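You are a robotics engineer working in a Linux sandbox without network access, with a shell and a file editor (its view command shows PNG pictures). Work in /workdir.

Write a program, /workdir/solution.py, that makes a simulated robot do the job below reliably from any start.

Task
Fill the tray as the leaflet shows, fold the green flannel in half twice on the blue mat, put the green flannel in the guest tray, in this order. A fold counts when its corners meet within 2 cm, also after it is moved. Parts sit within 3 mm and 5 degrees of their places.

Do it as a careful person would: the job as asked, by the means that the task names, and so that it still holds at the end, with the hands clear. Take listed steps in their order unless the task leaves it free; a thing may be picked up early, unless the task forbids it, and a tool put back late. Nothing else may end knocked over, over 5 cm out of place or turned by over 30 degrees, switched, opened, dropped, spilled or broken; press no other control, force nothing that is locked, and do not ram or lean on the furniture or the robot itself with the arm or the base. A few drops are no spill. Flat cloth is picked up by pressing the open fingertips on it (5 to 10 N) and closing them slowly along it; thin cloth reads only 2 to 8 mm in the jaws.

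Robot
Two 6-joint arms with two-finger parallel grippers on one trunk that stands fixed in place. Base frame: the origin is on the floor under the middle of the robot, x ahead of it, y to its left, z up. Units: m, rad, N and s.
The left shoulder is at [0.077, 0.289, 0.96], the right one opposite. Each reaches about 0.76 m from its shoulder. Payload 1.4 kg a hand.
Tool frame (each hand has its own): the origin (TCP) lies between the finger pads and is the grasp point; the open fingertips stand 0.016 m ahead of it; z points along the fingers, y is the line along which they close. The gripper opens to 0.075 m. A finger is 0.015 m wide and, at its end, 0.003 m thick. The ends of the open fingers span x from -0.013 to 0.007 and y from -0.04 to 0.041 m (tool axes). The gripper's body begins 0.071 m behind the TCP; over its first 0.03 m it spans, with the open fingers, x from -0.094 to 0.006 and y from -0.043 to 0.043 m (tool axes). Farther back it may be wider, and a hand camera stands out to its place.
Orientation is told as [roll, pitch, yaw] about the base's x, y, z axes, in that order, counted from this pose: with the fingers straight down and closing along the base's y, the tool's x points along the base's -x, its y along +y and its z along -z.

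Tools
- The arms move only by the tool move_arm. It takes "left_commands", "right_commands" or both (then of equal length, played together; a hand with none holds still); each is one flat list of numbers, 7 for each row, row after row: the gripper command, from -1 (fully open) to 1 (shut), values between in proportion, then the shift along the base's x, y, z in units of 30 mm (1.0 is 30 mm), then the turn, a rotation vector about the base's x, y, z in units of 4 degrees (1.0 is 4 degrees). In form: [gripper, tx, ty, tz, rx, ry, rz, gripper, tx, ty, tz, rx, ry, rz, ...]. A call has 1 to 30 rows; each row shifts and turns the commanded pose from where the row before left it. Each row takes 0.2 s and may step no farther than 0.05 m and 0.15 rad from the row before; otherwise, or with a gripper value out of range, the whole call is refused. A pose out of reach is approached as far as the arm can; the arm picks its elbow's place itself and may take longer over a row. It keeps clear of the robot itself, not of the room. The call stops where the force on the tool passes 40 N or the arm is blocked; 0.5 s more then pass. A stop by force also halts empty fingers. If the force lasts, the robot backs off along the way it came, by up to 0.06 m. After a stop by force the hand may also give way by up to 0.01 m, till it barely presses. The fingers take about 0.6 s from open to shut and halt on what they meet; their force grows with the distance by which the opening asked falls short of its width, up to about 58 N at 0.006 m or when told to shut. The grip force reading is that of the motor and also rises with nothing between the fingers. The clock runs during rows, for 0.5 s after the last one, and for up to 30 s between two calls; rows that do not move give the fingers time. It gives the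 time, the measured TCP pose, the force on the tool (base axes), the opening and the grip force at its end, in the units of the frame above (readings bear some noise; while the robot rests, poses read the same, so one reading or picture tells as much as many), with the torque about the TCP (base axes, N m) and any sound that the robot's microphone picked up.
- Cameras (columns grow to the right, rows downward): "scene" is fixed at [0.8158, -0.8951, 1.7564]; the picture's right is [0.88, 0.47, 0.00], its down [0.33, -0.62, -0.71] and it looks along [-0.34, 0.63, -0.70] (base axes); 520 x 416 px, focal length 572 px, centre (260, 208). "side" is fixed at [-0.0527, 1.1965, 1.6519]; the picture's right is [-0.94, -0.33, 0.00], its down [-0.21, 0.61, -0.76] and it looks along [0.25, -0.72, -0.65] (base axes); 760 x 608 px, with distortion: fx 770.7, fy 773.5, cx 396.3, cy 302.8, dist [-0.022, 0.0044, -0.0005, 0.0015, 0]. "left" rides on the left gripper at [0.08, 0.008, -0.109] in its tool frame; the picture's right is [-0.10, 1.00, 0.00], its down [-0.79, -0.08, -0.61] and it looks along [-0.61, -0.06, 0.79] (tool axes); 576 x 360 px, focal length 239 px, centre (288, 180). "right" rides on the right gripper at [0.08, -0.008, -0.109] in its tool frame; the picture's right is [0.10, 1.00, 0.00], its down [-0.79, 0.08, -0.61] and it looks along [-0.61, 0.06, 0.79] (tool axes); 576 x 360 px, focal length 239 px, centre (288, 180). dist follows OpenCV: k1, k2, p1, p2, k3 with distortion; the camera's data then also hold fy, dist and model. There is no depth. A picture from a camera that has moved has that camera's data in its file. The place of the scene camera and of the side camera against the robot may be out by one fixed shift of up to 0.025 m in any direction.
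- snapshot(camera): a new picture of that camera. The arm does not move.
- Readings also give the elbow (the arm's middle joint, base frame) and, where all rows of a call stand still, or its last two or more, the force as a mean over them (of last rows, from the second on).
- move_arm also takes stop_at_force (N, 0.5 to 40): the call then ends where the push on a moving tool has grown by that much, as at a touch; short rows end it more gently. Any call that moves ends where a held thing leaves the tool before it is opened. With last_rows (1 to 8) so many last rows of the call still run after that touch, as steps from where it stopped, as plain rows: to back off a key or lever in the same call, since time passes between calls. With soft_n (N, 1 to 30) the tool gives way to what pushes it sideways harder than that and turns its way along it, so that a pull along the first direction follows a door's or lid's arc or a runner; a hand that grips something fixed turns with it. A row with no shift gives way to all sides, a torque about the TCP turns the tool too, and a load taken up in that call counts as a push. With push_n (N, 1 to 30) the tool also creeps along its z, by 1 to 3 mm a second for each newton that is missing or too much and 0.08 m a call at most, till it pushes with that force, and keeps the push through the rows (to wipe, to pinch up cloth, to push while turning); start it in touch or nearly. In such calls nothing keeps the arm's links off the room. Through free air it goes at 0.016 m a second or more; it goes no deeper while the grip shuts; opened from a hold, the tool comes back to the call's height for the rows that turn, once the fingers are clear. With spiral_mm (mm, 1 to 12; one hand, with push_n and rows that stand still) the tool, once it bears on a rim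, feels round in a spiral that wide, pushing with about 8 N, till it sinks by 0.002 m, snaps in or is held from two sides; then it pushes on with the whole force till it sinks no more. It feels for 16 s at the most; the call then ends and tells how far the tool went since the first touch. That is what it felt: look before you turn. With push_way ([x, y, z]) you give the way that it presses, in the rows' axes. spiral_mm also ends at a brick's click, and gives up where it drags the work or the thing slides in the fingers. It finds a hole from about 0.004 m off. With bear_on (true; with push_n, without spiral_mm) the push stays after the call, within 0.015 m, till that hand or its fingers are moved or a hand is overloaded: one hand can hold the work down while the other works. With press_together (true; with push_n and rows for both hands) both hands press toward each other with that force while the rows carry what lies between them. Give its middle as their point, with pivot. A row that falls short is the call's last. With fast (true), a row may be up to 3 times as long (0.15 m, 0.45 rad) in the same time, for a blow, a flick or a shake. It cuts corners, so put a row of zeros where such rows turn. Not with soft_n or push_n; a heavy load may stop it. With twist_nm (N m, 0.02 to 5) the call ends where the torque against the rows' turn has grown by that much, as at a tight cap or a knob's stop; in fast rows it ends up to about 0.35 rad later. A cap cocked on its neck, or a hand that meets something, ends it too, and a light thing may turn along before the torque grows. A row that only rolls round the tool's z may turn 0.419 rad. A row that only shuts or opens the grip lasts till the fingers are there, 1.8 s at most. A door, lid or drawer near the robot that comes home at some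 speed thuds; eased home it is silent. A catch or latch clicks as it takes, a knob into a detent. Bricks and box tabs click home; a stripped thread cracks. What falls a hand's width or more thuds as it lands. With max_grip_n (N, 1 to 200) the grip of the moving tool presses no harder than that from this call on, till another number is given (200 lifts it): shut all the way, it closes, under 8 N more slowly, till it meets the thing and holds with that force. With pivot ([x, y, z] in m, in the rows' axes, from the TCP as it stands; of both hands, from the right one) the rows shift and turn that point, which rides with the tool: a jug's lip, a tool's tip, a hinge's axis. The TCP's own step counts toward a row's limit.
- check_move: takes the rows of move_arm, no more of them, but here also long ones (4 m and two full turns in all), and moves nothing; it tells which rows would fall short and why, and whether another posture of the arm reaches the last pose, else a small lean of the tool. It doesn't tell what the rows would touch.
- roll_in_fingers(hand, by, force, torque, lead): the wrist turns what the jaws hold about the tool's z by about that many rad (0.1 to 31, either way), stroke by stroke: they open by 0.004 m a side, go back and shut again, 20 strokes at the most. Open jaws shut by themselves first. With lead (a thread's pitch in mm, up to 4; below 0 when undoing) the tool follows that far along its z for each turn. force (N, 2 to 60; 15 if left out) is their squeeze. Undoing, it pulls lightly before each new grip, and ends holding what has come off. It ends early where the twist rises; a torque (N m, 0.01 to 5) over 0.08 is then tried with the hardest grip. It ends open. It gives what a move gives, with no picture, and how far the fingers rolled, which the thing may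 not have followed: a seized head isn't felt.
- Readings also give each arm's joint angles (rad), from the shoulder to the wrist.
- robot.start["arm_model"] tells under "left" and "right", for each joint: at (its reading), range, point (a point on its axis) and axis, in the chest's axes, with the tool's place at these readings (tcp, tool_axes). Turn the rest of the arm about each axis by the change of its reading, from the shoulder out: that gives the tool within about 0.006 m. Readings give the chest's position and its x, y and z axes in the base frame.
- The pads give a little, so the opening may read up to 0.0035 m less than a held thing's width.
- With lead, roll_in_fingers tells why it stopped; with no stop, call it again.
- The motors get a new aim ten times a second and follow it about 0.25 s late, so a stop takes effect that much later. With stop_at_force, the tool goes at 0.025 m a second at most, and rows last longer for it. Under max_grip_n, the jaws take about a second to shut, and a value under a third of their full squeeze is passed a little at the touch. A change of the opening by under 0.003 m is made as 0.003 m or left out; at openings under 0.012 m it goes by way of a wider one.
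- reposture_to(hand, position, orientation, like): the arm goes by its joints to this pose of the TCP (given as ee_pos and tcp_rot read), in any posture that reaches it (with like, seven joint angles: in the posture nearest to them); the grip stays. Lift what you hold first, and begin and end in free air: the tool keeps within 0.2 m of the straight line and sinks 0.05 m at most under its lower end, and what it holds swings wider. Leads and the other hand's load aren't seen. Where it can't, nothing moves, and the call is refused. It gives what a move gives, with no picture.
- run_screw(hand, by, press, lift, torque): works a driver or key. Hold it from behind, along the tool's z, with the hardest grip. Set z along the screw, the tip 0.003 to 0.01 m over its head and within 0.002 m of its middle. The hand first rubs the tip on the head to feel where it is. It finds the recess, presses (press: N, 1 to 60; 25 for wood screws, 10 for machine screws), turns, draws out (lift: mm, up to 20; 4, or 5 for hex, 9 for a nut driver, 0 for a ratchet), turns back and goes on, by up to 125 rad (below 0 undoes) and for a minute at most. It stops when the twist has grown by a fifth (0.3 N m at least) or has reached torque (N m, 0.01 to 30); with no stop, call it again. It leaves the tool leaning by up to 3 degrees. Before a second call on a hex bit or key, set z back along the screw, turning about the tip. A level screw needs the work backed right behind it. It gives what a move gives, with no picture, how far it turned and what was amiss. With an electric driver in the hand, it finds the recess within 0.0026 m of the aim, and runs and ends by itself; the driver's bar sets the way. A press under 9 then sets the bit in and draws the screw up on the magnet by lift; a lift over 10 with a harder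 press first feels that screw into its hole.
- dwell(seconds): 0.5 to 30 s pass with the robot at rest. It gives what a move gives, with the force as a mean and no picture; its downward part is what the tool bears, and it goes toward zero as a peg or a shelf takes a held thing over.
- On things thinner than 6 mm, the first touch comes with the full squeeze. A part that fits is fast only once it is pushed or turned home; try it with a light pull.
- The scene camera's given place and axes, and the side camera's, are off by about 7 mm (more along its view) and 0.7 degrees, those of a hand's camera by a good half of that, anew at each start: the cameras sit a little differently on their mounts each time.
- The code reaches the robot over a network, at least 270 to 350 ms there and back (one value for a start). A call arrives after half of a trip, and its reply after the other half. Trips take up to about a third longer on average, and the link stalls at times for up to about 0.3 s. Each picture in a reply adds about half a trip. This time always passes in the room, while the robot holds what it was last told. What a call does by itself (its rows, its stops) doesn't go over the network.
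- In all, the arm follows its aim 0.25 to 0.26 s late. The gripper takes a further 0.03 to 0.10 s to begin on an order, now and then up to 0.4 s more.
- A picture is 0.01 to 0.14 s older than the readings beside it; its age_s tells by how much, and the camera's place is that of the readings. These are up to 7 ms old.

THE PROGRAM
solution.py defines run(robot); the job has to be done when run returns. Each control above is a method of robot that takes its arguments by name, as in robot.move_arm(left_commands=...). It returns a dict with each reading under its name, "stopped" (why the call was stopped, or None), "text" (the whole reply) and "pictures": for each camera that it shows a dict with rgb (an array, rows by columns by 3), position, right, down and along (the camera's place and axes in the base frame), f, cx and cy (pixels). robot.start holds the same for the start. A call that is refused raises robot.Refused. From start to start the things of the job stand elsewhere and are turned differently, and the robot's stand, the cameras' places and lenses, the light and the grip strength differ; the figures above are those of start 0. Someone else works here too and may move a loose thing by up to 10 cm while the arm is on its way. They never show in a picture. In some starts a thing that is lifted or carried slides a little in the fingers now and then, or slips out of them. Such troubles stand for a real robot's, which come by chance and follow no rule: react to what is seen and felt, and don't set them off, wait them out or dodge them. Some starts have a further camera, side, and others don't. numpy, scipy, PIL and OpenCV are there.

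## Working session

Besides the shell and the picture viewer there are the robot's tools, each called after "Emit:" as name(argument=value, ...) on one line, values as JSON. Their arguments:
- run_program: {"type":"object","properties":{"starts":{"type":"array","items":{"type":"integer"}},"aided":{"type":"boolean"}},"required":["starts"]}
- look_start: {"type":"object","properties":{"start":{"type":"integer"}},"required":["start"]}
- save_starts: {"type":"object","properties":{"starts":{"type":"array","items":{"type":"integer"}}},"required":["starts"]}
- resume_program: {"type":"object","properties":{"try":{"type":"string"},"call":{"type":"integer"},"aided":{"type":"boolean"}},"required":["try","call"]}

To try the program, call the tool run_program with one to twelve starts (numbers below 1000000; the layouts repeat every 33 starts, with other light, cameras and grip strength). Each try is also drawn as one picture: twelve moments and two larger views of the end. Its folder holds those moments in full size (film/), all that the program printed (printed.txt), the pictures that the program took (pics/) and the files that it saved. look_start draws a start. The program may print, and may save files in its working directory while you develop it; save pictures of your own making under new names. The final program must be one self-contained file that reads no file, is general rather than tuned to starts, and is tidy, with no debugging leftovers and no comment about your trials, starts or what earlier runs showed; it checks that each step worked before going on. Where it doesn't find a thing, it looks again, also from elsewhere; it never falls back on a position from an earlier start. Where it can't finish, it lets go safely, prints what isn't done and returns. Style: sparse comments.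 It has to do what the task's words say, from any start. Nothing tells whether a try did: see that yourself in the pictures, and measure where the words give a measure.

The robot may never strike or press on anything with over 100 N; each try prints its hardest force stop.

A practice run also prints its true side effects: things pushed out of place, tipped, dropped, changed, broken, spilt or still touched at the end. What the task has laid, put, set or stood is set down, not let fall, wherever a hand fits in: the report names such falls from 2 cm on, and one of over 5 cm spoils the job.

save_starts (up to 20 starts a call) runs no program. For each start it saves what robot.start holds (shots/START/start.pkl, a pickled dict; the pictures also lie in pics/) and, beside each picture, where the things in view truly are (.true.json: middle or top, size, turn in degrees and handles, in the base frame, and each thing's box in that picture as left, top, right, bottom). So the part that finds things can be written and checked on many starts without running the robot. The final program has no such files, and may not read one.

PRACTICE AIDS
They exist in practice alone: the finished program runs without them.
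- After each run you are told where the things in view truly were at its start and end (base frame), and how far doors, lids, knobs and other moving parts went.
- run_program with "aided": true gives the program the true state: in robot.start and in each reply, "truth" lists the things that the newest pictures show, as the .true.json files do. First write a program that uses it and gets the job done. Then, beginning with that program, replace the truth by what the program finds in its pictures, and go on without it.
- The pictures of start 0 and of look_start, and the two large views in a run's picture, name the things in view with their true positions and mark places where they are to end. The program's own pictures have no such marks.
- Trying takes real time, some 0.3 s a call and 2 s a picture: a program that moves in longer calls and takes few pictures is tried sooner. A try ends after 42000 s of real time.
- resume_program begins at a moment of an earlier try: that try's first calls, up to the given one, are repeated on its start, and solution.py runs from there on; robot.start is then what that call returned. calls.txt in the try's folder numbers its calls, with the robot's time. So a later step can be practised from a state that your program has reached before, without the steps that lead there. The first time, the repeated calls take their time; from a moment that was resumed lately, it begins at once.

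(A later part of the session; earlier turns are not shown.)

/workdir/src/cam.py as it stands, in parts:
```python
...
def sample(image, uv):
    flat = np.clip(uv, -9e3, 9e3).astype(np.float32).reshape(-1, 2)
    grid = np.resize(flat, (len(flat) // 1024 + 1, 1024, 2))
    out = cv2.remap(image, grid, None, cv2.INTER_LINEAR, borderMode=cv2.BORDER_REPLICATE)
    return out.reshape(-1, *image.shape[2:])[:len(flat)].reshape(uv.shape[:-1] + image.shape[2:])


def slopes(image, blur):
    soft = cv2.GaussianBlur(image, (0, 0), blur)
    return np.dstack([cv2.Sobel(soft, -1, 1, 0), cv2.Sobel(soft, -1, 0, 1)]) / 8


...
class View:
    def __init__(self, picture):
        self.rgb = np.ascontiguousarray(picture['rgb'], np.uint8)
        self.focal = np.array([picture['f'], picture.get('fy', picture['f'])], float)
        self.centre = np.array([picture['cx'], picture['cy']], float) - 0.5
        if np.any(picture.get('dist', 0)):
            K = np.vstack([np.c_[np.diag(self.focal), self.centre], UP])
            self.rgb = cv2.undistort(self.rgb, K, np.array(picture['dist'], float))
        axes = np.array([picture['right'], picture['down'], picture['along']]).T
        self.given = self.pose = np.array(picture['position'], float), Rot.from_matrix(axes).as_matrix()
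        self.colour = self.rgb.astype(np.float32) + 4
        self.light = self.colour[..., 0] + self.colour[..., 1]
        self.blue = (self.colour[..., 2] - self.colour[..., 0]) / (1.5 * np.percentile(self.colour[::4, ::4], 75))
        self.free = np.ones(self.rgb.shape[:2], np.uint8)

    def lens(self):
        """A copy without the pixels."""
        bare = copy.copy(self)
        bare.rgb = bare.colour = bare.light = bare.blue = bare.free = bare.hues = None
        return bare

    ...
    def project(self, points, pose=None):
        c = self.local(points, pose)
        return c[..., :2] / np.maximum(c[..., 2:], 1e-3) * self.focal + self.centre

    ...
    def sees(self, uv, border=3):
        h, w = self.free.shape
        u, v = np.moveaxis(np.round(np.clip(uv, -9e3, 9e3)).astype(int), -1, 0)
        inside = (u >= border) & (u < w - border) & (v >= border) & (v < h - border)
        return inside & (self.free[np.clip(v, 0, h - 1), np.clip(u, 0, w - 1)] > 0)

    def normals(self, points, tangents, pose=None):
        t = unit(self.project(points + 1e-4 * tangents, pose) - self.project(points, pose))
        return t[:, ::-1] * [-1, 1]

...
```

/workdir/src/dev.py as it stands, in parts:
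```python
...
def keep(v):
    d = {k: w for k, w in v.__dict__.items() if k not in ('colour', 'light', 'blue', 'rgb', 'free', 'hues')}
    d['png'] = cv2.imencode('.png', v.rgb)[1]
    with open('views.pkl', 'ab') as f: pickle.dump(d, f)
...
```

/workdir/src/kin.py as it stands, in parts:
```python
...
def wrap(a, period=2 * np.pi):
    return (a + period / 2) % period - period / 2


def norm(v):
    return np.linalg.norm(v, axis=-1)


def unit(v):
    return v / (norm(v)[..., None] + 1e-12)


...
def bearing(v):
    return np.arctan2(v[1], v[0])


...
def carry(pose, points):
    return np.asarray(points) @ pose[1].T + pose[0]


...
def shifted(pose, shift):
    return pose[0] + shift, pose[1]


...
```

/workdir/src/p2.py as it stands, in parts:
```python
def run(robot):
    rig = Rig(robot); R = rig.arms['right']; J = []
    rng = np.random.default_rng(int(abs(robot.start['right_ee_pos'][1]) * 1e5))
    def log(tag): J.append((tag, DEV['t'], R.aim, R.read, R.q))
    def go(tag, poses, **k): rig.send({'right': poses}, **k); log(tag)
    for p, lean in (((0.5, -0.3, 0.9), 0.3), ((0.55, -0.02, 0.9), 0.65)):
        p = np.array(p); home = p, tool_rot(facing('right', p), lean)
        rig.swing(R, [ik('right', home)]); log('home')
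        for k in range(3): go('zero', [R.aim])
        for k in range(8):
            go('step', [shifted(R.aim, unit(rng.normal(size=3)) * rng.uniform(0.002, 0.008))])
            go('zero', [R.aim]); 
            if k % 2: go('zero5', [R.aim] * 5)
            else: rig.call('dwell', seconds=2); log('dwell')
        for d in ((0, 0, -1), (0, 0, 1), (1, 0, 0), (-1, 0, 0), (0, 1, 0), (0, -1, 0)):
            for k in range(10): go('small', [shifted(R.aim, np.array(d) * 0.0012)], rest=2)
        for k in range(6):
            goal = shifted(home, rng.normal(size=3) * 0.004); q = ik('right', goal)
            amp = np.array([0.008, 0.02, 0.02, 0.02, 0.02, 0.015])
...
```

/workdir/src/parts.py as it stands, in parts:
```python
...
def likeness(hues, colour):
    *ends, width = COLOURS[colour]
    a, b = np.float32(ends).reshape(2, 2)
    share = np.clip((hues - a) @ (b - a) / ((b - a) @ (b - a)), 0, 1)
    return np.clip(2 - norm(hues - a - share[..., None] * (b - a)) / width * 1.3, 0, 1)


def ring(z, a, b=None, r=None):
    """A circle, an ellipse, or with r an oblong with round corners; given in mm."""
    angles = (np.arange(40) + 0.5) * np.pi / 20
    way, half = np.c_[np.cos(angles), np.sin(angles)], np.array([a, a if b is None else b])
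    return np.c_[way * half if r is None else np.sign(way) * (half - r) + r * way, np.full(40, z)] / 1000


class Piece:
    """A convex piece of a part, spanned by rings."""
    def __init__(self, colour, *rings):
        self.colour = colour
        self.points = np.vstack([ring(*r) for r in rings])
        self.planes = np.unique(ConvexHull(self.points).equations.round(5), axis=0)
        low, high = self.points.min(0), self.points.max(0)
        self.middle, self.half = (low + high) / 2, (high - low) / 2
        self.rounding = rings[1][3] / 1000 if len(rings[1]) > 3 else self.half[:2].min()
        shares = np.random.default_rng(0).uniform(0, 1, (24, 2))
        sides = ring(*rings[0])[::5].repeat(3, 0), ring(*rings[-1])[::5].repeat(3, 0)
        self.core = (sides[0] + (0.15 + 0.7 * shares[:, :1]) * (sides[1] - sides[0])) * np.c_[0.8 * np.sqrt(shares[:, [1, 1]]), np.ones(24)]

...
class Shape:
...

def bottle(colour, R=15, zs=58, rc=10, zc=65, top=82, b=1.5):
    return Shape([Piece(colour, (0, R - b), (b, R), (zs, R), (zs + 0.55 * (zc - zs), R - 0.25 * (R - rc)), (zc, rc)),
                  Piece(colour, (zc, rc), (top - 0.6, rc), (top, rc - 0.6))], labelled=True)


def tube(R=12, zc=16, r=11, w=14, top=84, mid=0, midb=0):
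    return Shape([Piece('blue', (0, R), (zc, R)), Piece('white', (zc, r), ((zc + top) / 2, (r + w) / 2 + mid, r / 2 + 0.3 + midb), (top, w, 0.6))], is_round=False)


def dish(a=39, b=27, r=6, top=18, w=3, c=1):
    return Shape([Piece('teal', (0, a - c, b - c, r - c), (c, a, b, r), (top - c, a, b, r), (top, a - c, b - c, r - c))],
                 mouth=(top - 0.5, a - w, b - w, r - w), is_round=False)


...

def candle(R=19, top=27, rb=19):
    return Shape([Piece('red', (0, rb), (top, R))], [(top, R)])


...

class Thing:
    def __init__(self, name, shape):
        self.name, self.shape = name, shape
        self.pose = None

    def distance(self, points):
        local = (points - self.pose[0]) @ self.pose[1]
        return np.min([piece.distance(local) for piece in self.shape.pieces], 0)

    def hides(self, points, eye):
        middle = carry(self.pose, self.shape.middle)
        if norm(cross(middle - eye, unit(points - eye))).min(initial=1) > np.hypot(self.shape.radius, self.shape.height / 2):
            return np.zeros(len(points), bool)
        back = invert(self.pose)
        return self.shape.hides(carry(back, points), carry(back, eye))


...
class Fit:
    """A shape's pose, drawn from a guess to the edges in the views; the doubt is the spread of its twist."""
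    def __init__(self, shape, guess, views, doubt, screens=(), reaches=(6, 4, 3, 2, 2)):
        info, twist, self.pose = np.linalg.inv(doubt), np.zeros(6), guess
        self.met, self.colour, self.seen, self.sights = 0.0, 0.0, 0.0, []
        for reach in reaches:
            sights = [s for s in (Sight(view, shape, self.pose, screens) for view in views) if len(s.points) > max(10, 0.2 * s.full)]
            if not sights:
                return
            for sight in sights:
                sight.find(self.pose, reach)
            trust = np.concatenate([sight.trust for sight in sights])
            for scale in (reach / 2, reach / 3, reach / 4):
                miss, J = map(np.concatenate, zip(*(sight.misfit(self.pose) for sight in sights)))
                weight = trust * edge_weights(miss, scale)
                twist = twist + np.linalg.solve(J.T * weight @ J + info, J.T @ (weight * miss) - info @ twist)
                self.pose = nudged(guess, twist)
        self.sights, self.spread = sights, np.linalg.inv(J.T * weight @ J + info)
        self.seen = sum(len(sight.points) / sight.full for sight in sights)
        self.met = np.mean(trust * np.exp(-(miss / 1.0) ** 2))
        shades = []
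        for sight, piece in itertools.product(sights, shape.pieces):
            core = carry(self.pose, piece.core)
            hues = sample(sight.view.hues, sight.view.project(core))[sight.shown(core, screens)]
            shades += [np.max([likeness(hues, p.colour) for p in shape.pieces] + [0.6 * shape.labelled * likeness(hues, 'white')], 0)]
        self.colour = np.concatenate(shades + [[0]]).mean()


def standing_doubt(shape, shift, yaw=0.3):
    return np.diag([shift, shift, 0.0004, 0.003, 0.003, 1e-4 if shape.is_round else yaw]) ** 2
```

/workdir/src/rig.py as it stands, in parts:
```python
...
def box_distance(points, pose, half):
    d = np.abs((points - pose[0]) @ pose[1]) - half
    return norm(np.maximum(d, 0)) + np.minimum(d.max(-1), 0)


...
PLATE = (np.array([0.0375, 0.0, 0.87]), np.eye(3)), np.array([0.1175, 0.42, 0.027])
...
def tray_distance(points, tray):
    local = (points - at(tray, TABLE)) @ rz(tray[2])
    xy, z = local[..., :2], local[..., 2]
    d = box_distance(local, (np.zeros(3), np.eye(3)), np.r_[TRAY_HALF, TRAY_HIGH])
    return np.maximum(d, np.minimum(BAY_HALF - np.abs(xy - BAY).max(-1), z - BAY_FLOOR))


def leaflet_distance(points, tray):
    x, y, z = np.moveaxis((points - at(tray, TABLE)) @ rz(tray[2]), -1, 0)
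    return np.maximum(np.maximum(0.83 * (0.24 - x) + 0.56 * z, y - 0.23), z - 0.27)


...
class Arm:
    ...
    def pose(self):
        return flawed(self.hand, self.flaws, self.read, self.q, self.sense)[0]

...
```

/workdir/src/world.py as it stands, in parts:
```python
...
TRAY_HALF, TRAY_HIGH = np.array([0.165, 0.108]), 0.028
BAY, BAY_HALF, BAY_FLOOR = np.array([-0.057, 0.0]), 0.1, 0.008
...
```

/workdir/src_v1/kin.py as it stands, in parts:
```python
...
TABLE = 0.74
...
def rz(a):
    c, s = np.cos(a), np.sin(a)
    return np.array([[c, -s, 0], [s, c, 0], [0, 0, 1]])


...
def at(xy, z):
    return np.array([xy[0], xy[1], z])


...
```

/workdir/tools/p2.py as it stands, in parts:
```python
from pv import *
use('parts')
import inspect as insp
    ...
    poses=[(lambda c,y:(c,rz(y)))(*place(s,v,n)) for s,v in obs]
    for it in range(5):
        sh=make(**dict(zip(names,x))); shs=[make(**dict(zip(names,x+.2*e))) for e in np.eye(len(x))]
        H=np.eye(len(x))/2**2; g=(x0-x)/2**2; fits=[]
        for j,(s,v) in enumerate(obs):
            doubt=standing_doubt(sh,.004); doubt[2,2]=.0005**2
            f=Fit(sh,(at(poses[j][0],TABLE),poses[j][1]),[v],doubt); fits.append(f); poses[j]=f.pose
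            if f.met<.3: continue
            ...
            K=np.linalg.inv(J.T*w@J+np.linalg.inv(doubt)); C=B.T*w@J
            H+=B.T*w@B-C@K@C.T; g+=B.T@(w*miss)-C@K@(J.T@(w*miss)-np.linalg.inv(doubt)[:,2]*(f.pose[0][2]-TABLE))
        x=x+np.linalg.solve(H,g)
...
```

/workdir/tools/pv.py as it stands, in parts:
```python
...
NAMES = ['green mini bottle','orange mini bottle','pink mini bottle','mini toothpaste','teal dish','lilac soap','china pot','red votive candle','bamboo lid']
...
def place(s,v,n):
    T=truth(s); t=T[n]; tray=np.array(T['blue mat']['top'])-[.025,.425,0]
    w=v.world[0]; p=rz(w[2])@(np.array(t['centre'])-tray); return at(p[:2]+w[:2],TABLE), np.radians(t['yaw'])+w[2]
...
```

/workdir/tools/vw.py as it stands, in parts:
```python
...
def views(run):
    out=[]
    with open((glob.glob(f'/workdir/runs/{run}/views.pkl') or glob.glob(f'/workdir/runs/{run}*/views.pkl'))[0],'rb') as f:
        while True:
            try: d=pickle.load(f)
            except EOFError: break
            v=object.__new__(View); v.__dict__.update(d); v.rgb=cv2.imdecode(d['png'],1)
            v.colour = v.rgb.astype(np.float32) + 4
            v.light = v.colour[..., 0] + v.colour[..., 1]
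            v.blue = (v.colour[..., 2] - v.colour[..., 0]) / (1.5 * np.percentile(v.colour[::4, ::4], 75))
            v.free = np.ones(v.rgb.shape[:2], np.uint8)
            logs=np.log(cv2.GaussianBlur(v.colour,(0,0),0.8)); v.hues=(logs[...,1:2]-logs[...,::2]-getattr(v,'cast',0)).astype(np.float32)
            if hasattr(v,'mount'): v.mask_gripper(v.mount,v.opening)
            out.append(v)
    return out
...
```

View /workdir/v/a.png

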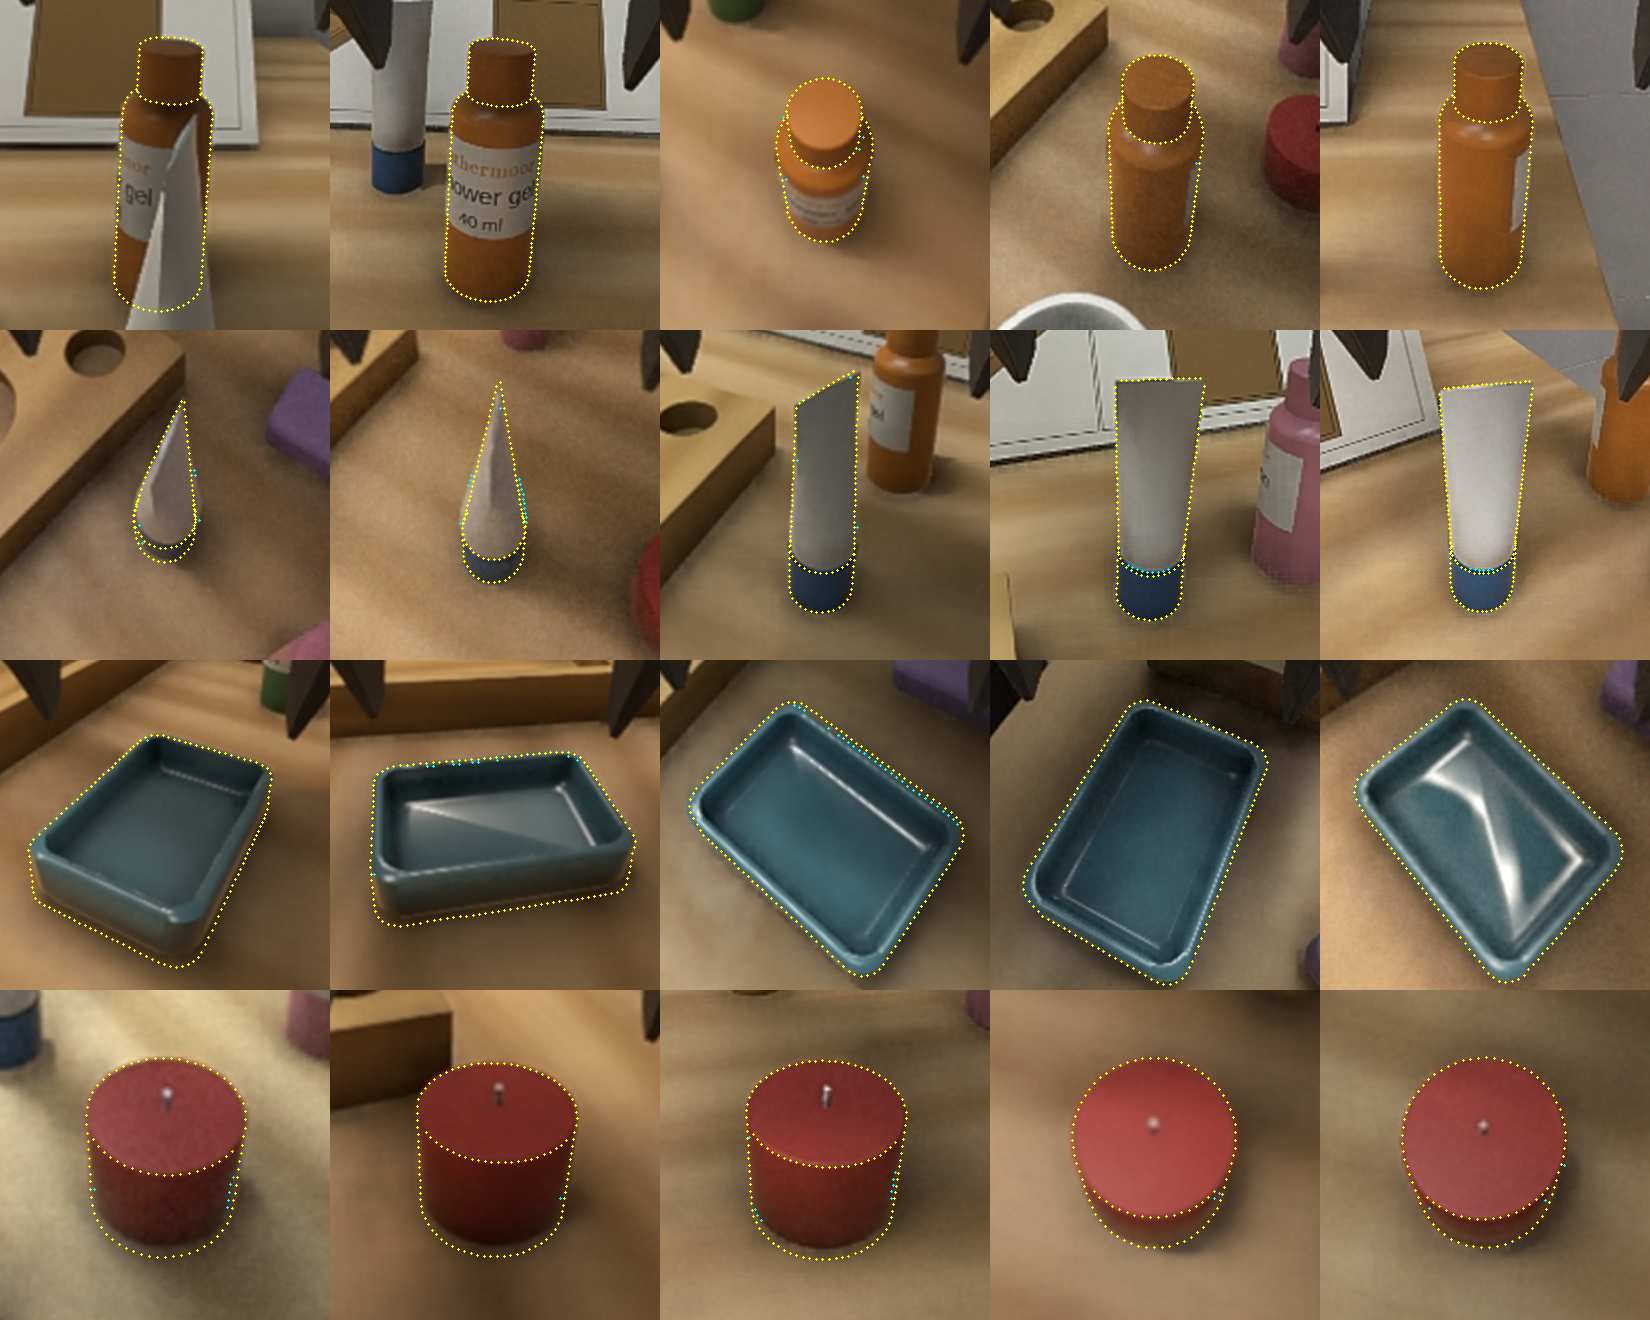

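```bash
cd /workdir; python3 - <<'E'
s=open('src/parts.py').read()
s=s.replace("""def dish(a=39, b=27, r=6, top=18, w=3, c=1):
    return Shape([Piece('teal', (0, a - c, b - c, r - c), (c, a, b, r), (top - c, a, b, r), (top, a - c, b - c, r - c))],
                 mouth=(top - 0.5, a - w, b - w, r - w), is_round=False)""","""def dish(a=39, b=27, r=7, top=18, w=3, c=1, t=1.5, zb=3):
    return Shape([Piece('teal', (0, a - t, b - t, r - t), (zb, a, b, r), (top - c, a, b, r), (top, a - c, b - c, r - c))],
                 mouth=(top - 0.3, a - w, b - w, r - w), is_round=False)""")
s=s.replace("def candle(R=19, top=27, rb=19)","def candle(R=19, top=27, rb=16)").replace("def tube(R=12, zc=16, r=11, w=14, top=84, mid=0, midb=0)","def tube(R=11.7, zc=19, r=11, w=14, top=84, mid=0.1, midb=1.5)")
s=s.replace("""        self.rounding = rings[1][3] / 1000 if len(rings[1]) > 3 else self.half[:2].min()""","""        self.rounding = rings[1][3] / 1000 if len(rings[1]) > 3 else self.half[:2].min()""")
open('src/parts.py','w').write(s)
s=open('tools/p2.py').read()
s=s.replace("doubt=standing_doubt(sh,.004); doubt[2,2]=.0005**2","doubt=standing_doubt(sh,.0007); doubt[2,2]=.0005**2; g0=place(s,v,n)[0]+[.0004,-.0003,0]")
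s=s.replace("Fit(sh,(at(poses[j][0],TABLE),poses[j][1]),[v],doubt)","Fit(sh,(g0,poses[j][1]),[v],doubt,reaches=(5,4,3,3))")
s=s.replace("np.linalg.inv(doubt)[:,2]*(f.pose[0][2]-TABLE)","np.linalg.inv(doubt)[:,:3]@(f.pose[0]-g0)").replace("range(5):\n        sh=","range(8):\n        sh=")
open('tools/p2.py','w').write(s)
E
cd tools; python3 p2.py 0,1,2,5,6,8 | grep -v "col\|met"; python3 p2.py 3,4,7 && echo ok
```

```text
green mini bottle R=14.7(0.1) zs=59.7(0.6) rc=10.2(0.1) zc=66.6(0.3) top=81.8(0.2) b=1.4(0.4)
  err mean [ 0.3 -0.4  0.  -0. ] sd [0.2 0.2 0.1 0. ]
orange mini bottle R=14.6(0.1) zs=59.6(0.6) rc=10.3(0.1) zc=66.4(0.2) top=81.9(0.2) b=1.1(0.3)
  err mean [ 0.3 -0.4  0.   0. ] sd [0.3 0.4 0.1 0. ]
pink mini bottle R=15.0(0.1) zs=59.3(0.6) rc=10.4(0.1) zc=66.5(0.3) top=81.8(0.2) b=1.6(0.4)
  err mean [ 0.3 -0.2  0.  -0. ] sd [0.2 0.3 0.1 0. ]
lilac soap a=29.1(0.1) b=18.0(0.1) r=6.5(0.3) top=21.4(0.5) c=4.8(0.6)
  err mean [ 0.4 -0.2  0.   0.2] sd [0.3 0.2 0.1 0.3]
china pot R=24.2(0.1) top=44.6(0.4) r=21.2(0.1) rb=24.0(0.2)
  err mean [ 0.4 -0.4  0.  -0. ] sd [0.4 0.3 0.1 0. ]
bamboo lid rp=19.9(0.3) z0=5.8(0.3) z1=11.5(0.3) R=24.0(0.1) rk=7.6(0.1) top=26.6(0.4)
  err mean [ 0.3 -0.4  0.  -0. ] sd [0.4 0.3 0.1 0. ]
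mini toothpaste R=11.1(0.1) zc=20.8(0.3) r=11.3(0.1) w=14.0(0.2) top=84.1(0.2) mid=-0.0(0.3) midb=1.3(0.3)
  met [0.79 0.55 0.76 0.75 0.88 0.59 0.69 0.76 0.84 0.77 0.47 0.61 0.52 0.58] 
  col [0.93 0.89 0.96 0.96 0.97 0.85 0.97 0.96 0.97 0.96 0.77 0.89 0.9  0.89]
  err mean [ 0.5 -0.3  0.1  0.1] sd [0.2 0.3 0.1 3.2]
teal dish a=39.1(0.1) b=27.0(0.1) r=8.3(0.3) top=17.1(0.3) w=3.2(0.1) c=0.8(0.2) t=1.8(0.3) zb=10.1(1.1)
  met [0.79 0.66 0.83 0.82 0.64 0.59 0.86 0.63 0.44 0.85 0.83 0.79 0.76 0.75 0.86 0.74] 
  col [0.87 0.96 0.96 0.88 0.92 0.95 0.96 0.86 0.96 0.96 0.96 0.91 0.96 0.96 0.79 0.95]
  err mean [ 0.3 -0.1 -0.   0.2] sd [0.4 0.3 0.2 0.3]
red votive candle R=18.9(0.1) top=26.1(0.2) rb=17.3(0.1)
  met [0.71 0.81 0.86 0.62 0.78 0.89 0.9  0.74 0.74 0.8  0.3  0.8  0.69 0.71 0.79] 
  col [0.96 0.92 0.96 0.96 0.96 0.96 0.96 0.95 0.96 0.96 0.96 0.96 0.96 0.96 0.96]
  err mean [ 0.3 -0.4  0.   0. ] sd [0.2 0.3 0.1 0. ]
ok
```

View /workdir/v/a.png

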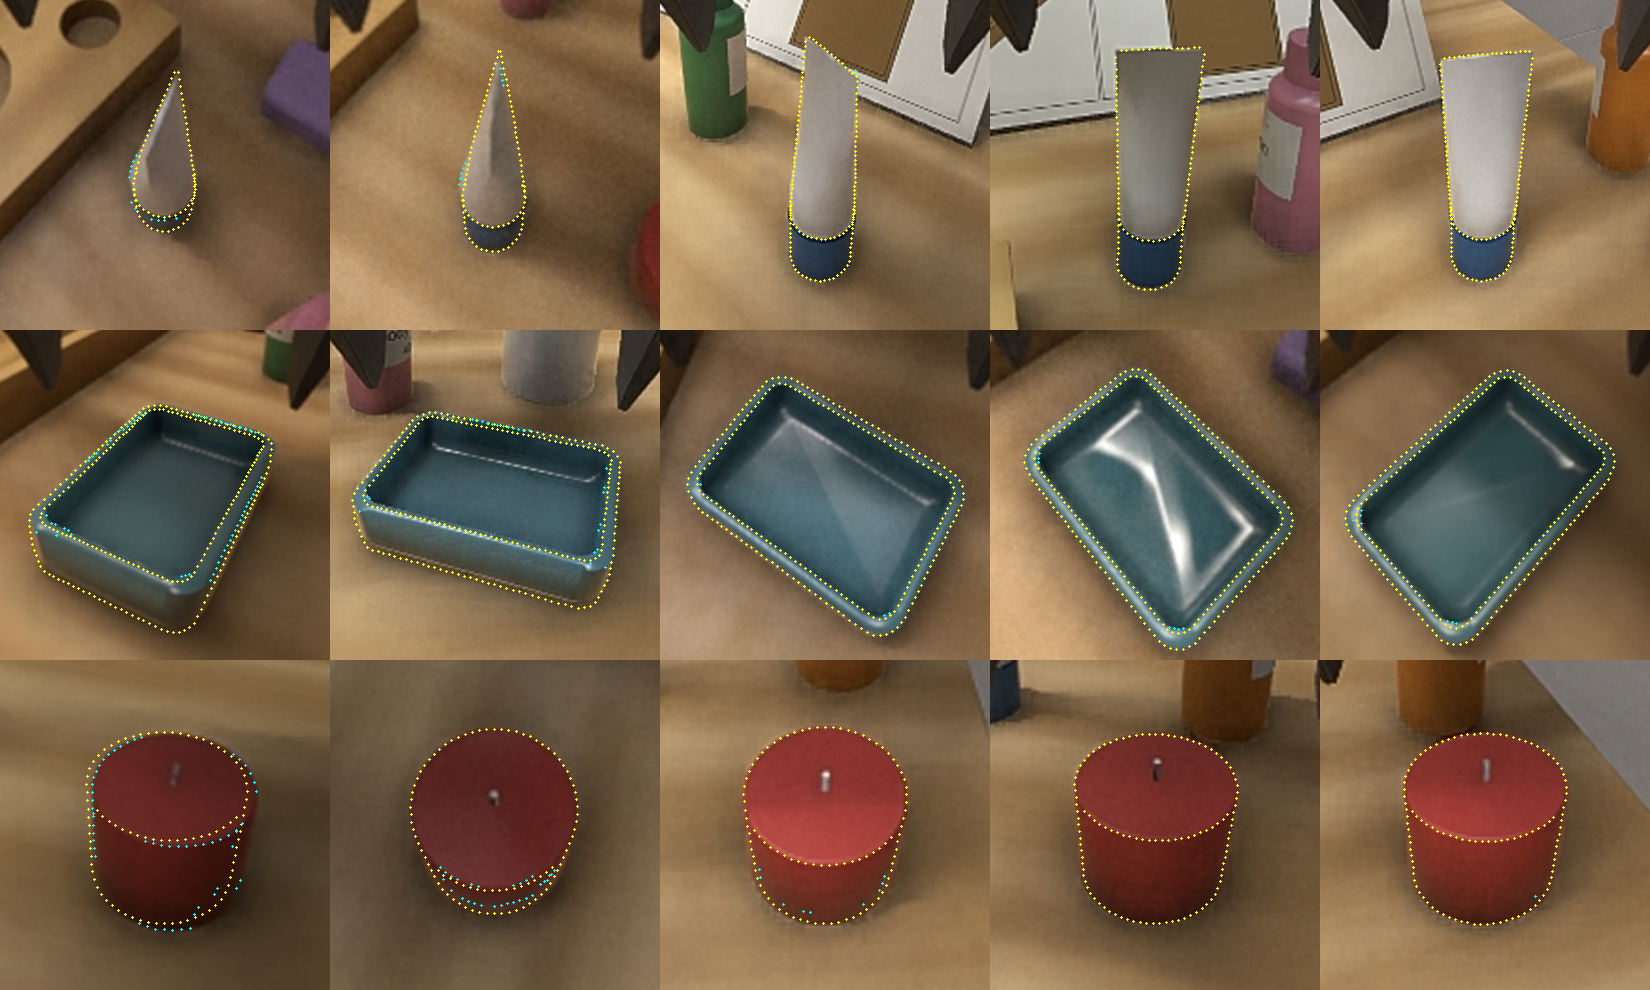

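```bash
cd /workdir; cp src/parts.py src_v1/parts_fit.py; sed -i "s/use('parts')/exec(open('\/workdir\/src_v1\/parts_fit.py').read())/" tools/p2.py; python3 - <<'E'
s=open('src/parts.py').read()
a=s.index("def bottle(colour"); b=s.index("class Thing:")
s=s[:a]+'''def bottle(colour):
    return Shape([Piece(colour, (0, 13.5), (1.5, 14.9), (59.5, 14.9), (63.3, 13.7), (66.4, 10.3)),
                  Piece(colour, (66.4, 10.3), (81.3, 10.3), (81.9, 9.7))], labelled=True)


TUBE = Shape([Piece('blue', (0, 11.3), (20.5, 11.3)), Piece('white', (20.5, 11.4), (52, 12.7, 7.3), (84, 14, 0.6))], is_round=False)
DISH = Shape([Piece('teal', (0, 37.2, 25.2, 6), (10, 39, 27, 8), (16.6, 39, 27, 8), (17.5, 38.2, 26.2, 7.2))],
             mouth=(17.2, 35.8, 23.8, 4.5), is_round=False)
SOAP = Shape([Piece('lilac', (0, 24.2, 13.2, 1), (4.8, 29, 18, 6.5), (1.4, 27.6, 16.6, 5), (20.4, 27.6, 16.6, 5), (17, 29, 18, 6.5),
                    (21.8, 24.2, 13.2, 1))], is_round=False)
POT = Shape([Piece('white', (0, 24), (44.5, 24.1), (44.8, 23.8))], [(44.5, 24.1)], mouth=(44.6, 21.2))
CANDLE = Shape([Piece('red', (0, 17.4), (26.2, 18.9))], [(26.2, 18.9)])
LID = Shape([Piece('bamboo', (0, 20), (5.9, 20)), Piece('bamboo', (5.9, 24), (11.6, 24)),
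             Piece('bamboo', (11.6, 7.6), (25.8, 7.6), (26.8, 6.6))], [(11.6, 24)])


class Fixtures:
    """The tray and the robot's base plate, as they block the view."""

    def __init__(self, world):
        self.world = world

    def hides(self, points, eye):
        def at_height(z):
            return points + np.clip((z - points[:, 2:]) / np.maximum(eye[2] - points[:, 2:], 1e-3), 0, 1) * (eye - points)

        by_plate = np.any([box_distance(at_height(z), *PLATE) < 0.006 for z in (0.845, 0.895)], 0)
        return by_plate | (tray_distance(at_height(TABLE + TRAY_HIGH - 0.001), self.world.tray) < -0.0005)


'''+s[b:]
s+='''

def likely_spots(shape, views, spots, screens):
    """The spots where the views best show the shape's colours and rims, the likeliest first."""
    total, count = np.zeros(len(spots)), np.zeros(len(spots))
    around = ring(1000 * shape.height, 1000 * shape.radius + 6)[::5]
    for view in views:
        maps = {piece.colour: likeness(view.hues, piece.colour).astype(np.float32) for piece in shape.pieces}
        middles = spots + shape.middle
        shown = view.sees(view.project(middles), 6) & (view.local(middles)[:, 2] > 0.05)
        for screen in screens:
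            shown[shown] = ~screen.hides(middles[shown], view.pose[0])
        if not shown.any():
            continue

        def at_points(image, points):
            return sample(image, view.project(spots[shown, None] + points))

        score = np.mean([at_points(maps[p.colour], p.core[::3] * [0.7, 0.7, 1]).mean(1) for p in shape.pieces], 0)
        score -= 0.5 * at_points(maps[shape.pieces[-1].colour], around).mean(1)
        for rim in shape.rims[:shape.is_round]:
            inner, outer = (at_points(np.log(view.colour), rim[::3] * [k, k, 1]) for k in (0.91, 1.09))
            score += np.minimum(norm(inner - outer) / 0.25, 1).mean(1)
        total[shown] += score
        count[shown] += 1
    score = total / (count + 0.7)
    for _ in range(5):
        best = spots[score.argmax()]
        yield best
        score[norm(spots - best) < 0.015] = -1


def find_standing(shape, views, spots, screens):
    """The best fit of the shape, upright on one of the spots."""
    best = None
    for spot in likely_spots(shape, views, spots, screens):
        for yaw in (0.0,) if shape.is_round else np.arange(4) * np.pi / 4:
            fit = Fit(shape, (spot, rz(yaw)), views, standing_doubt(shape, 0.006, 0.5), screens, (8, 6, 4, 3, 3))
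            if best is None or fit.merit > best.merit:
                best = fit
        if best.merit > 0.45:
            break
    return best
'''
s=s.replace("""        self.colour = np.concatenate(shades + [[0]]).mean()
""","""        self.colour = np.concatenate(shades + [[0]]).mean()

    @property
    def merit(self):
        return self.met * self.colour * min(1.0, 0.5 + self.seen)
""")
open('src/parts.py','w').write(s)
s=open('src/rig.py').read()
s=s.replace('''def leaflet_distance(''','''def floor_at(xy, tray):
    """The height of table or tray at these places."""
    local = (xy - tray[:2]) @ rz(tray[2])[:2, :2]
    return TABLE + np.where(np.all(np.abs(local - BAY) < BAY_HALF, -1), BAY_FLOOR, TRAY_HIGH) * np.all(np.abs(local) < TRAY_HALF, -1)


def leaflet_distance(''')
open('src/rig.py','w').write(s)
E
cat > tools/p3.py <<'E'
from pv import *
use('rig','parts')
import time,types
SH=dict(zip(NAMES,[bottle('green'),bottle('orange'),bottle('pink'),TUBE,DISH,SOAP,POT,CANDLE,LID]))
for s in map(int,sys.argv[1].split(',')):
    V=[v for v in views(f'025_start{s}') if v.camera=='right' and v.n>28][:4]
    tray=V[-1].world[0]; W=types.SimpleNamespace(tray=tray)
    xy=tray[:2]+np.mgrid[-.25:.31:.003,-.42:.12:.003].reshape(2,-1).T
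    spots=np.c_[xy,floor_at(xy,tray)]; spots=spots[leaflet_distance(spots,tray)>0.005]
    screens=[Fixtures(W)]; t=time.time(); out=[]
    for k in (0,1,2,7,5,4,6,3,8):
        n=NAMES[k]; f=find_standing(SH[n],V,spots,screens); c,yaw=place(s,V[-1],n)
        e=norm(f.pose[0]-c)*1e3; ey=0 if SH[n].is_round else np.degrees(wrap(bearing(f.pose[1][:,0])-yaw,np.pi))
        g=find_standing(SH[n],V,spots[norm(spots-c)>.045],screens) if len(sys.argv)>2 else f
        out.append('%s %.2f/%.2f e%.0f%s%s'%(n.split()[-1][:4],f.merit,g.merit,e,'' if SH[n].is_round else ',%.0f'%ey,' !!!' if e>4 or abs(ey)>8 else ''))
        th=Thing(n,SH[n]); th.pose=f.pose; screens.append(th)
    print(s,'%.0fs'%(time.time()-t),' | '.join(out),flush=True)
E
cd tools; python3 p3.py 0,1,5,11,15 x & python3 p3.py 18,27,31,23,12 x; wait
```

```text
0 23s bott 0.46/0.09 e1 | bott 0.50/0.04 e0 | bott 0.74/0.00 e0 | cand 0.85/0.00 e0 | soap 0.75/0.00 e0,-0 | dish 0.70/0.10 e1,0 | pot 0.79/0.22 e1 | toot 0.60/0.05 e1,-1 | lid 0.44/0.44 e286 !!!
18 24s bott 0.52/0.08 e0 | bott 0.58/0.01 e0 | bott 0.62/0.01 e1 | cand 0.81/0.00 e0 | soap 0.68/0.00 e0,0 | dish 0.26/0.11 e5,-12 !!! | pot 0.69/0.17 e1 | toot 0.38/0.04 e1,-1 | lid 0.19/0.19 e292 !!!
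27 21s bott 0.52/0.02 e1 | bott 0.56/0.02 e1 | bott 0.45/0.05 e1 | cand 0.76/0.03 e0 | soap 0.69/0.00 e0,0 | dish 0.54/0.10 e3,-0 | pot 0.73/0.25 e0 | toot 0.49/0.06 e0,3 | lid 0.28/0.28 e329 !!!
1 21s bott 0.56/0.01 e1 | bott 0.60/0.08 e1 | bott 0.69/0.06 e1 | cand 0.87/0.03 e1 | soap 0.78/0.00 e1,0 | dish 0.30/0.15 e6,14 !!! | pot 0.76/0.14 e1 | toot 0.65/0.03 e2,-0 | lid 0.81/0.22 e1
5 22s bott 0.52/0.05 e0 | bott 0.60/0.05 e1 | bott 0.71/0.01 e0 | cand 0.86/0.00 e1 | soap 0.86/0.00 e0,0 | dish 0.41/0.11 e5,-0 !!! | pot 0.81/0.23 e1 | toot 0.62/0.04 e1,3 | lid 0.25/0.25 e316 !!!
31 24s bott 0.22/0.06 e7 !!! | bott 0.71/0.01 e0 | bott 0.72/0.04 e2 | cand 0.79/0.03 e1 | soap 0.92/0.00 e1,-0 | dish 0.37/0.05 e3,5 | pot 0.71/0.23 e0 | toot 0.43/0.15 e3,1 | lid 0.57/0.21 e0
11 24s bott 0.55/0.08 e2 | bott 0.56/0.01 e1 | bott 0.62/0.01 e0 | cand 0.82/0.00 e1 | soap 0.75/0.00 e0,-0 | dish 0.29/0.08 e5,-10 !!! | pot 0.79/0.25 e1 | toot 0.42/0.03 e0,-2 | lid 0.19/0.19 e391 !!!
23 24s bott 0.39/0.16 e2 | bott 0.58/0.05 e1 | bott 0.63/0.04 e2 | cand 0.76/0.00 e2 | soap 0.63/0.00 e1,1 | dish 0.54/0.07 e4,-0 !!! | pot 0.69/0.24 e2 | toot 0.34/0.03 e1,5 | lid 0.64/0.16 e2
15 20s bott 0.46/0.09 e0 | bott 0.54/0.01 e1 | bott 0.39/0.06 e2 | cand 0.64/0.01 e0 | soap 0.73/0.02 e2,-1 | dish 0.47/0.06 e4,-0 !!! | pot 0.66/0.26 e1 | toot 0.52/0.04 e0,1 | lid 0.60/0.23 e2
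12 19s bott 0.66/0.10 e1 | bott 0.79/0.07 e2 | bott 0.56/0.01 e1 | cand 0.87/0.00 e1 | soap 0.85/0.00 e1,0 | dish 0.31/0.09 e4,-11 !!! | pot 0.76/0.23 e1 | toot 0.76/0.03 e1,-0 | lid 0.85/0.21 e1
```

```bash
cd /workdir; python3 - <<'E'
s=open('src/parts.py').read()
a=s.index("def likely_spots(")
s=s[:a]+'''def grain_of(view):
    """For each pixel the direction of its edge as a doubled angle, short where there is none."""
    if view.grain is None:
        logs = np.log(view.colour)
        g = slopes(np.dstack([logs.mean(2), 2 * (logs - logs.mean(2, keepdims=True))]), 0.8)
        gx, gy = g[..., :4], g[..., 4:]
        tensor = cv2.GaussianBlur(np.dstack([(gx * gx - gy * gy).sum(2), 2 * (gx * gy).sum(2), (gx * gx + gy * gy).sum(2)]), (0, 0), 0.7)
        view.grain = tensor[..., :2] / (tensor[..., 2:] + np.float32(0.02 ** 2))
    return view.grain


def along_grain(view, uv, normals):
    nx, ny = np.moveaxis(normals, -1, 0)
    return (sample(grain_of(view), uv) * np.stack([nx * nx - ny * ny, 2 * nx * ny], -1)).sum(-1)


def likely_spots(shape, views, spots, screens):
    """The spots where the views best show the shape's colours and rims, the likeliest first."""
    total, count = np.zeros(len(spots)), np.zeros(len(spots))
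    around = ring(1000 * shape.height, 1000 * shape.radius + 6)[::5]
    for view in views:
        maps = {piece.colour: likeness(view.hues, piece.colour).astype(np.float32) for piece in shape.pieces}
        middles = spots + shape.middle
        shown = view.sees(view.project(middles), 6) & (view.local(middles)[:, 2] > 0.05)
        for screen in screens:
            shown[shown] = ~screen.hides(middles[shown], view.pose[0])
        count[shown] += 1
        shown &= np.max([sample(cv2.dilate(m, np.ones((7, 7))), view.project(middles)) for m in maps.values()], 0) > 0.3
        if not shown.any():
            continue

        def pixels(points):
            return view.project(spots[shown, None] + points)

        total[shown] += np.mean([sample(maps[p.colour], pixels(p.core[::3] * [0.7, 0.7, 1])).mean(1) for p in shape.pieces], 0)
        total[shown] -= 0.4 * sample(maps[shape.pieces[-1].colour], pixels(around)).mean(1)
        for rim in shape.rims[:shape.is_round]:
            uv = pixels(rim[::2])
            total[shown] += 2 * along_grain(view, uv, unit(np.roll(uv, 1, 1) - np.roll(uv, -1, 1))[..., ::-1] * [1, -1]).mean(1)
    score = total / (count + 0.7)
    for _ in range(4):
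        best = spots[score.argmax()]
        yield best
        score[norm(spots - best) < 0.015] = -1


def best_of(shape, views, poses, shifts, screens):
    """Of all these poses with all these shifts, the one whose contour runs best along the views' edges."""
    scores = np.zeros((len(poses), len(shifts)))
    for score, pose in zip(scores, poses):
        count = 10
        for sight in (Sight(view, shape, pose, screens) for view in views):
            if len(sight.points) > 10:
                uv = sight.view.project(carry(pose, sight.points[::2]) + shifts[:, None])
                score += along_grain(sight.view, uv, sight.normals[::2]).sum(1)
                for k, piece in enumerate(shape.pieces):
                    own = sight.pieces[::2] == k
                    if own.any():
                        score += 0.5 * likeness(sample(sight.view.hues, uv[:, own] - 3 * sight.normals[::2][own]), piece.colour).sum(1)
                count += uv.shape[1]
        score /= count
    i, j = np.unravel_index(scores.argmax(), scores.shape)
    return shifted(poses[i], shifts[j])


def square_of(reach, step):
    return np.array([(x, y, 0) for x, y in itertools.product(np.arange(-reach, reach + 1e-6, step), repeat=2)])


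def find_standing(shape, views, spots, screens):
    """The best fit of the shape, upright on one of the spots."""
    fits = []
    for spot in likely_spots(shape, views, spots, screens):
        yaws = (0.0,) if shape.is_round else np.arange(15) * np.pi / 15
        guess = best_of(shape, views, [(spot, rz(yaw)) for yaw in yaws], square_of(0.012, 0.0015), screens)
        fits.append(Fit(shape, guess, views, standing_doubt(shape, 0.003, 0.15), screens, (4, 3, 3, 3)))
        if fits[-1].merit > 0.45:
            break
    return max(fits, key=lambda fit: fit.merit)
'''
open('src/parts.py','w').write(s)
s=open('src/cam.py').read()
s=s.replace("        self.free = np.ones(self.rgb.shape[:2], np.uint8)\n","        self.free = np.ones(self.rgb.shape[:2], np.uint8)\n        self.hues = self.grain = None\n").replace("bare.free = bare.hues = None","bare.free = bare.hues = bare.grain = None")
open('src/cam.py','w').write(s)
s=open('src/dev.py').read()
s=s.replace("'free', 'hues')","'free', 'hues', 'grain')")
open('src/dev.py','w').write(s)
s=open('tools/vw.py').read()
s=s.replace("v.__dict__.update(d);","v.__dict__.update(d); v.grain=None;")
open('tools/vw.py','w').write(s)
E
cd tools; python3 p3.py 0,1,5,11,15 x & python3 p3.py 18,27,31,23,12 x; wait
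```

```text
18 19s bott 0.51/0.00 e0 | bott 0.58/0.01 e0 | bott 0.62/0.01 e1 | cand 0.80/0.00 e0 | soap 0.68/0.00 e1,0 | dish 0.64/0.23 e1,1 | pot 0.69/0.28 e1 | toot 0.38/0.07 e1,-1 | lid 0.55/0.39 e1
0 19s bott 0.46/0.11 e1 | bott 0.50/0.03 e0 | bott 0.74/0.02 e0 | cand 0.85/0.00 e0 | soap 0.75/0.00 e0,-0 | dish 0.70/0.20 e1,0 | pot 0.79/0.20 e1 | toot 0.61/0.09 e1,3 | lid 0.76/0.37 e1
27 17s bott 0.52/0.00 e1 | bott 0.56/0.05 e1 | bott 0.45/0.05 e1 | cand 0.76/0.01 e0 | soap 0.70/0.00 e1,0 | dish 0.59/0.08 e1,-0 | pot 0.73/0.27 e0 | toot 0.48/0.13 e1,2 | lid 0.29/0.29 e330 !!!
1 18s bott 0.56/0.01 e1 | bott 0.60/0.09 e1 | bott 0.70/0.08 e1 | cand 0.87/0.03 e1 | soap 0.79/0.00 e0,0 | dish 0.73/0.19 e0,0 | pot 0.76/0.24 e1 | toot 0.65/0.27 e2,-2 | lid 0.81/0.43 e1
31 20s bott 0.65/0.03 e1 | bott 0.71/0.03 e0 | bott 0.72/0.04 e2 | cand 0.79/0.02 e1 | soap 0.92/0.00 e1,-0 | dish 0.47/0.13 e1,0 | pot 0.71/0.25 e0 | toot 0.62/0.20 e1,4 | lid 0.57/0.29 e0
5 19s bott 0.52/0.01 e0 | bott 0.60/0.04 e1 | bott 0.71/0.00 e0 | cand 0.86/0.01 e1 | soap 0.85/0.00 e0,0 | dish 0.62/0.14 e1,-0 | pot 0.81/0.27 e0 | toot 0.62/0.24 e1,4 | lid 0.29/0.29 e316 !!!
11 19s bott 0.55/0.08 e2 | bott 0.56/0.00 e1 | bott 0.62/0.04 e0 | cand 0.82/0.02 e1 | soap 0.75/0.00 e0,-0 | dish 0.58/0.09 e0,0 | pot 0.79/0.27 e1 | toot 0.42/0.09 e0,-2 | lid 0.47/0.25 e1
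23 20s bott 0.39/0.17 e2 | bott 0.58/0.05 e1 | bott 0.63/0.05 e2 | cand 0.76/0.00 e2 | soap 0.63/0.00 e1,1 | dish 0.65/0.10 e2,-1 | pot 0.69/0.09 e2 | toot 0.34/0.07 e1,6 | lid 0.64/0.24 e2
15 18s bott 0.46/0.00 e0 | bott 0.54/0.01 e1 | bott 0.39/0.05 e2 | cand 0.64/0.02 e0 | soap 0.73/0.00 e2,-1 | dish 0.51/0.09 e1,-1 | pot 0.66/0.23 e1 | toot 0.52/0.21 e0,2 | lid 0.60/0.25 e2
12 19s bott 0.66/0.10 e1 | bott 0.79/0.08 e2 | bott 0.56/0.04 e1 | cand 0.87/0.01 e1 | soap 0.85/0.00 e1,0 | dish 0.67/0.12 e1,0 | pot 0.76/0.37 e1 | toot 0.76/0.22 e1,-0 | lid 0.85/0.37 e1
```

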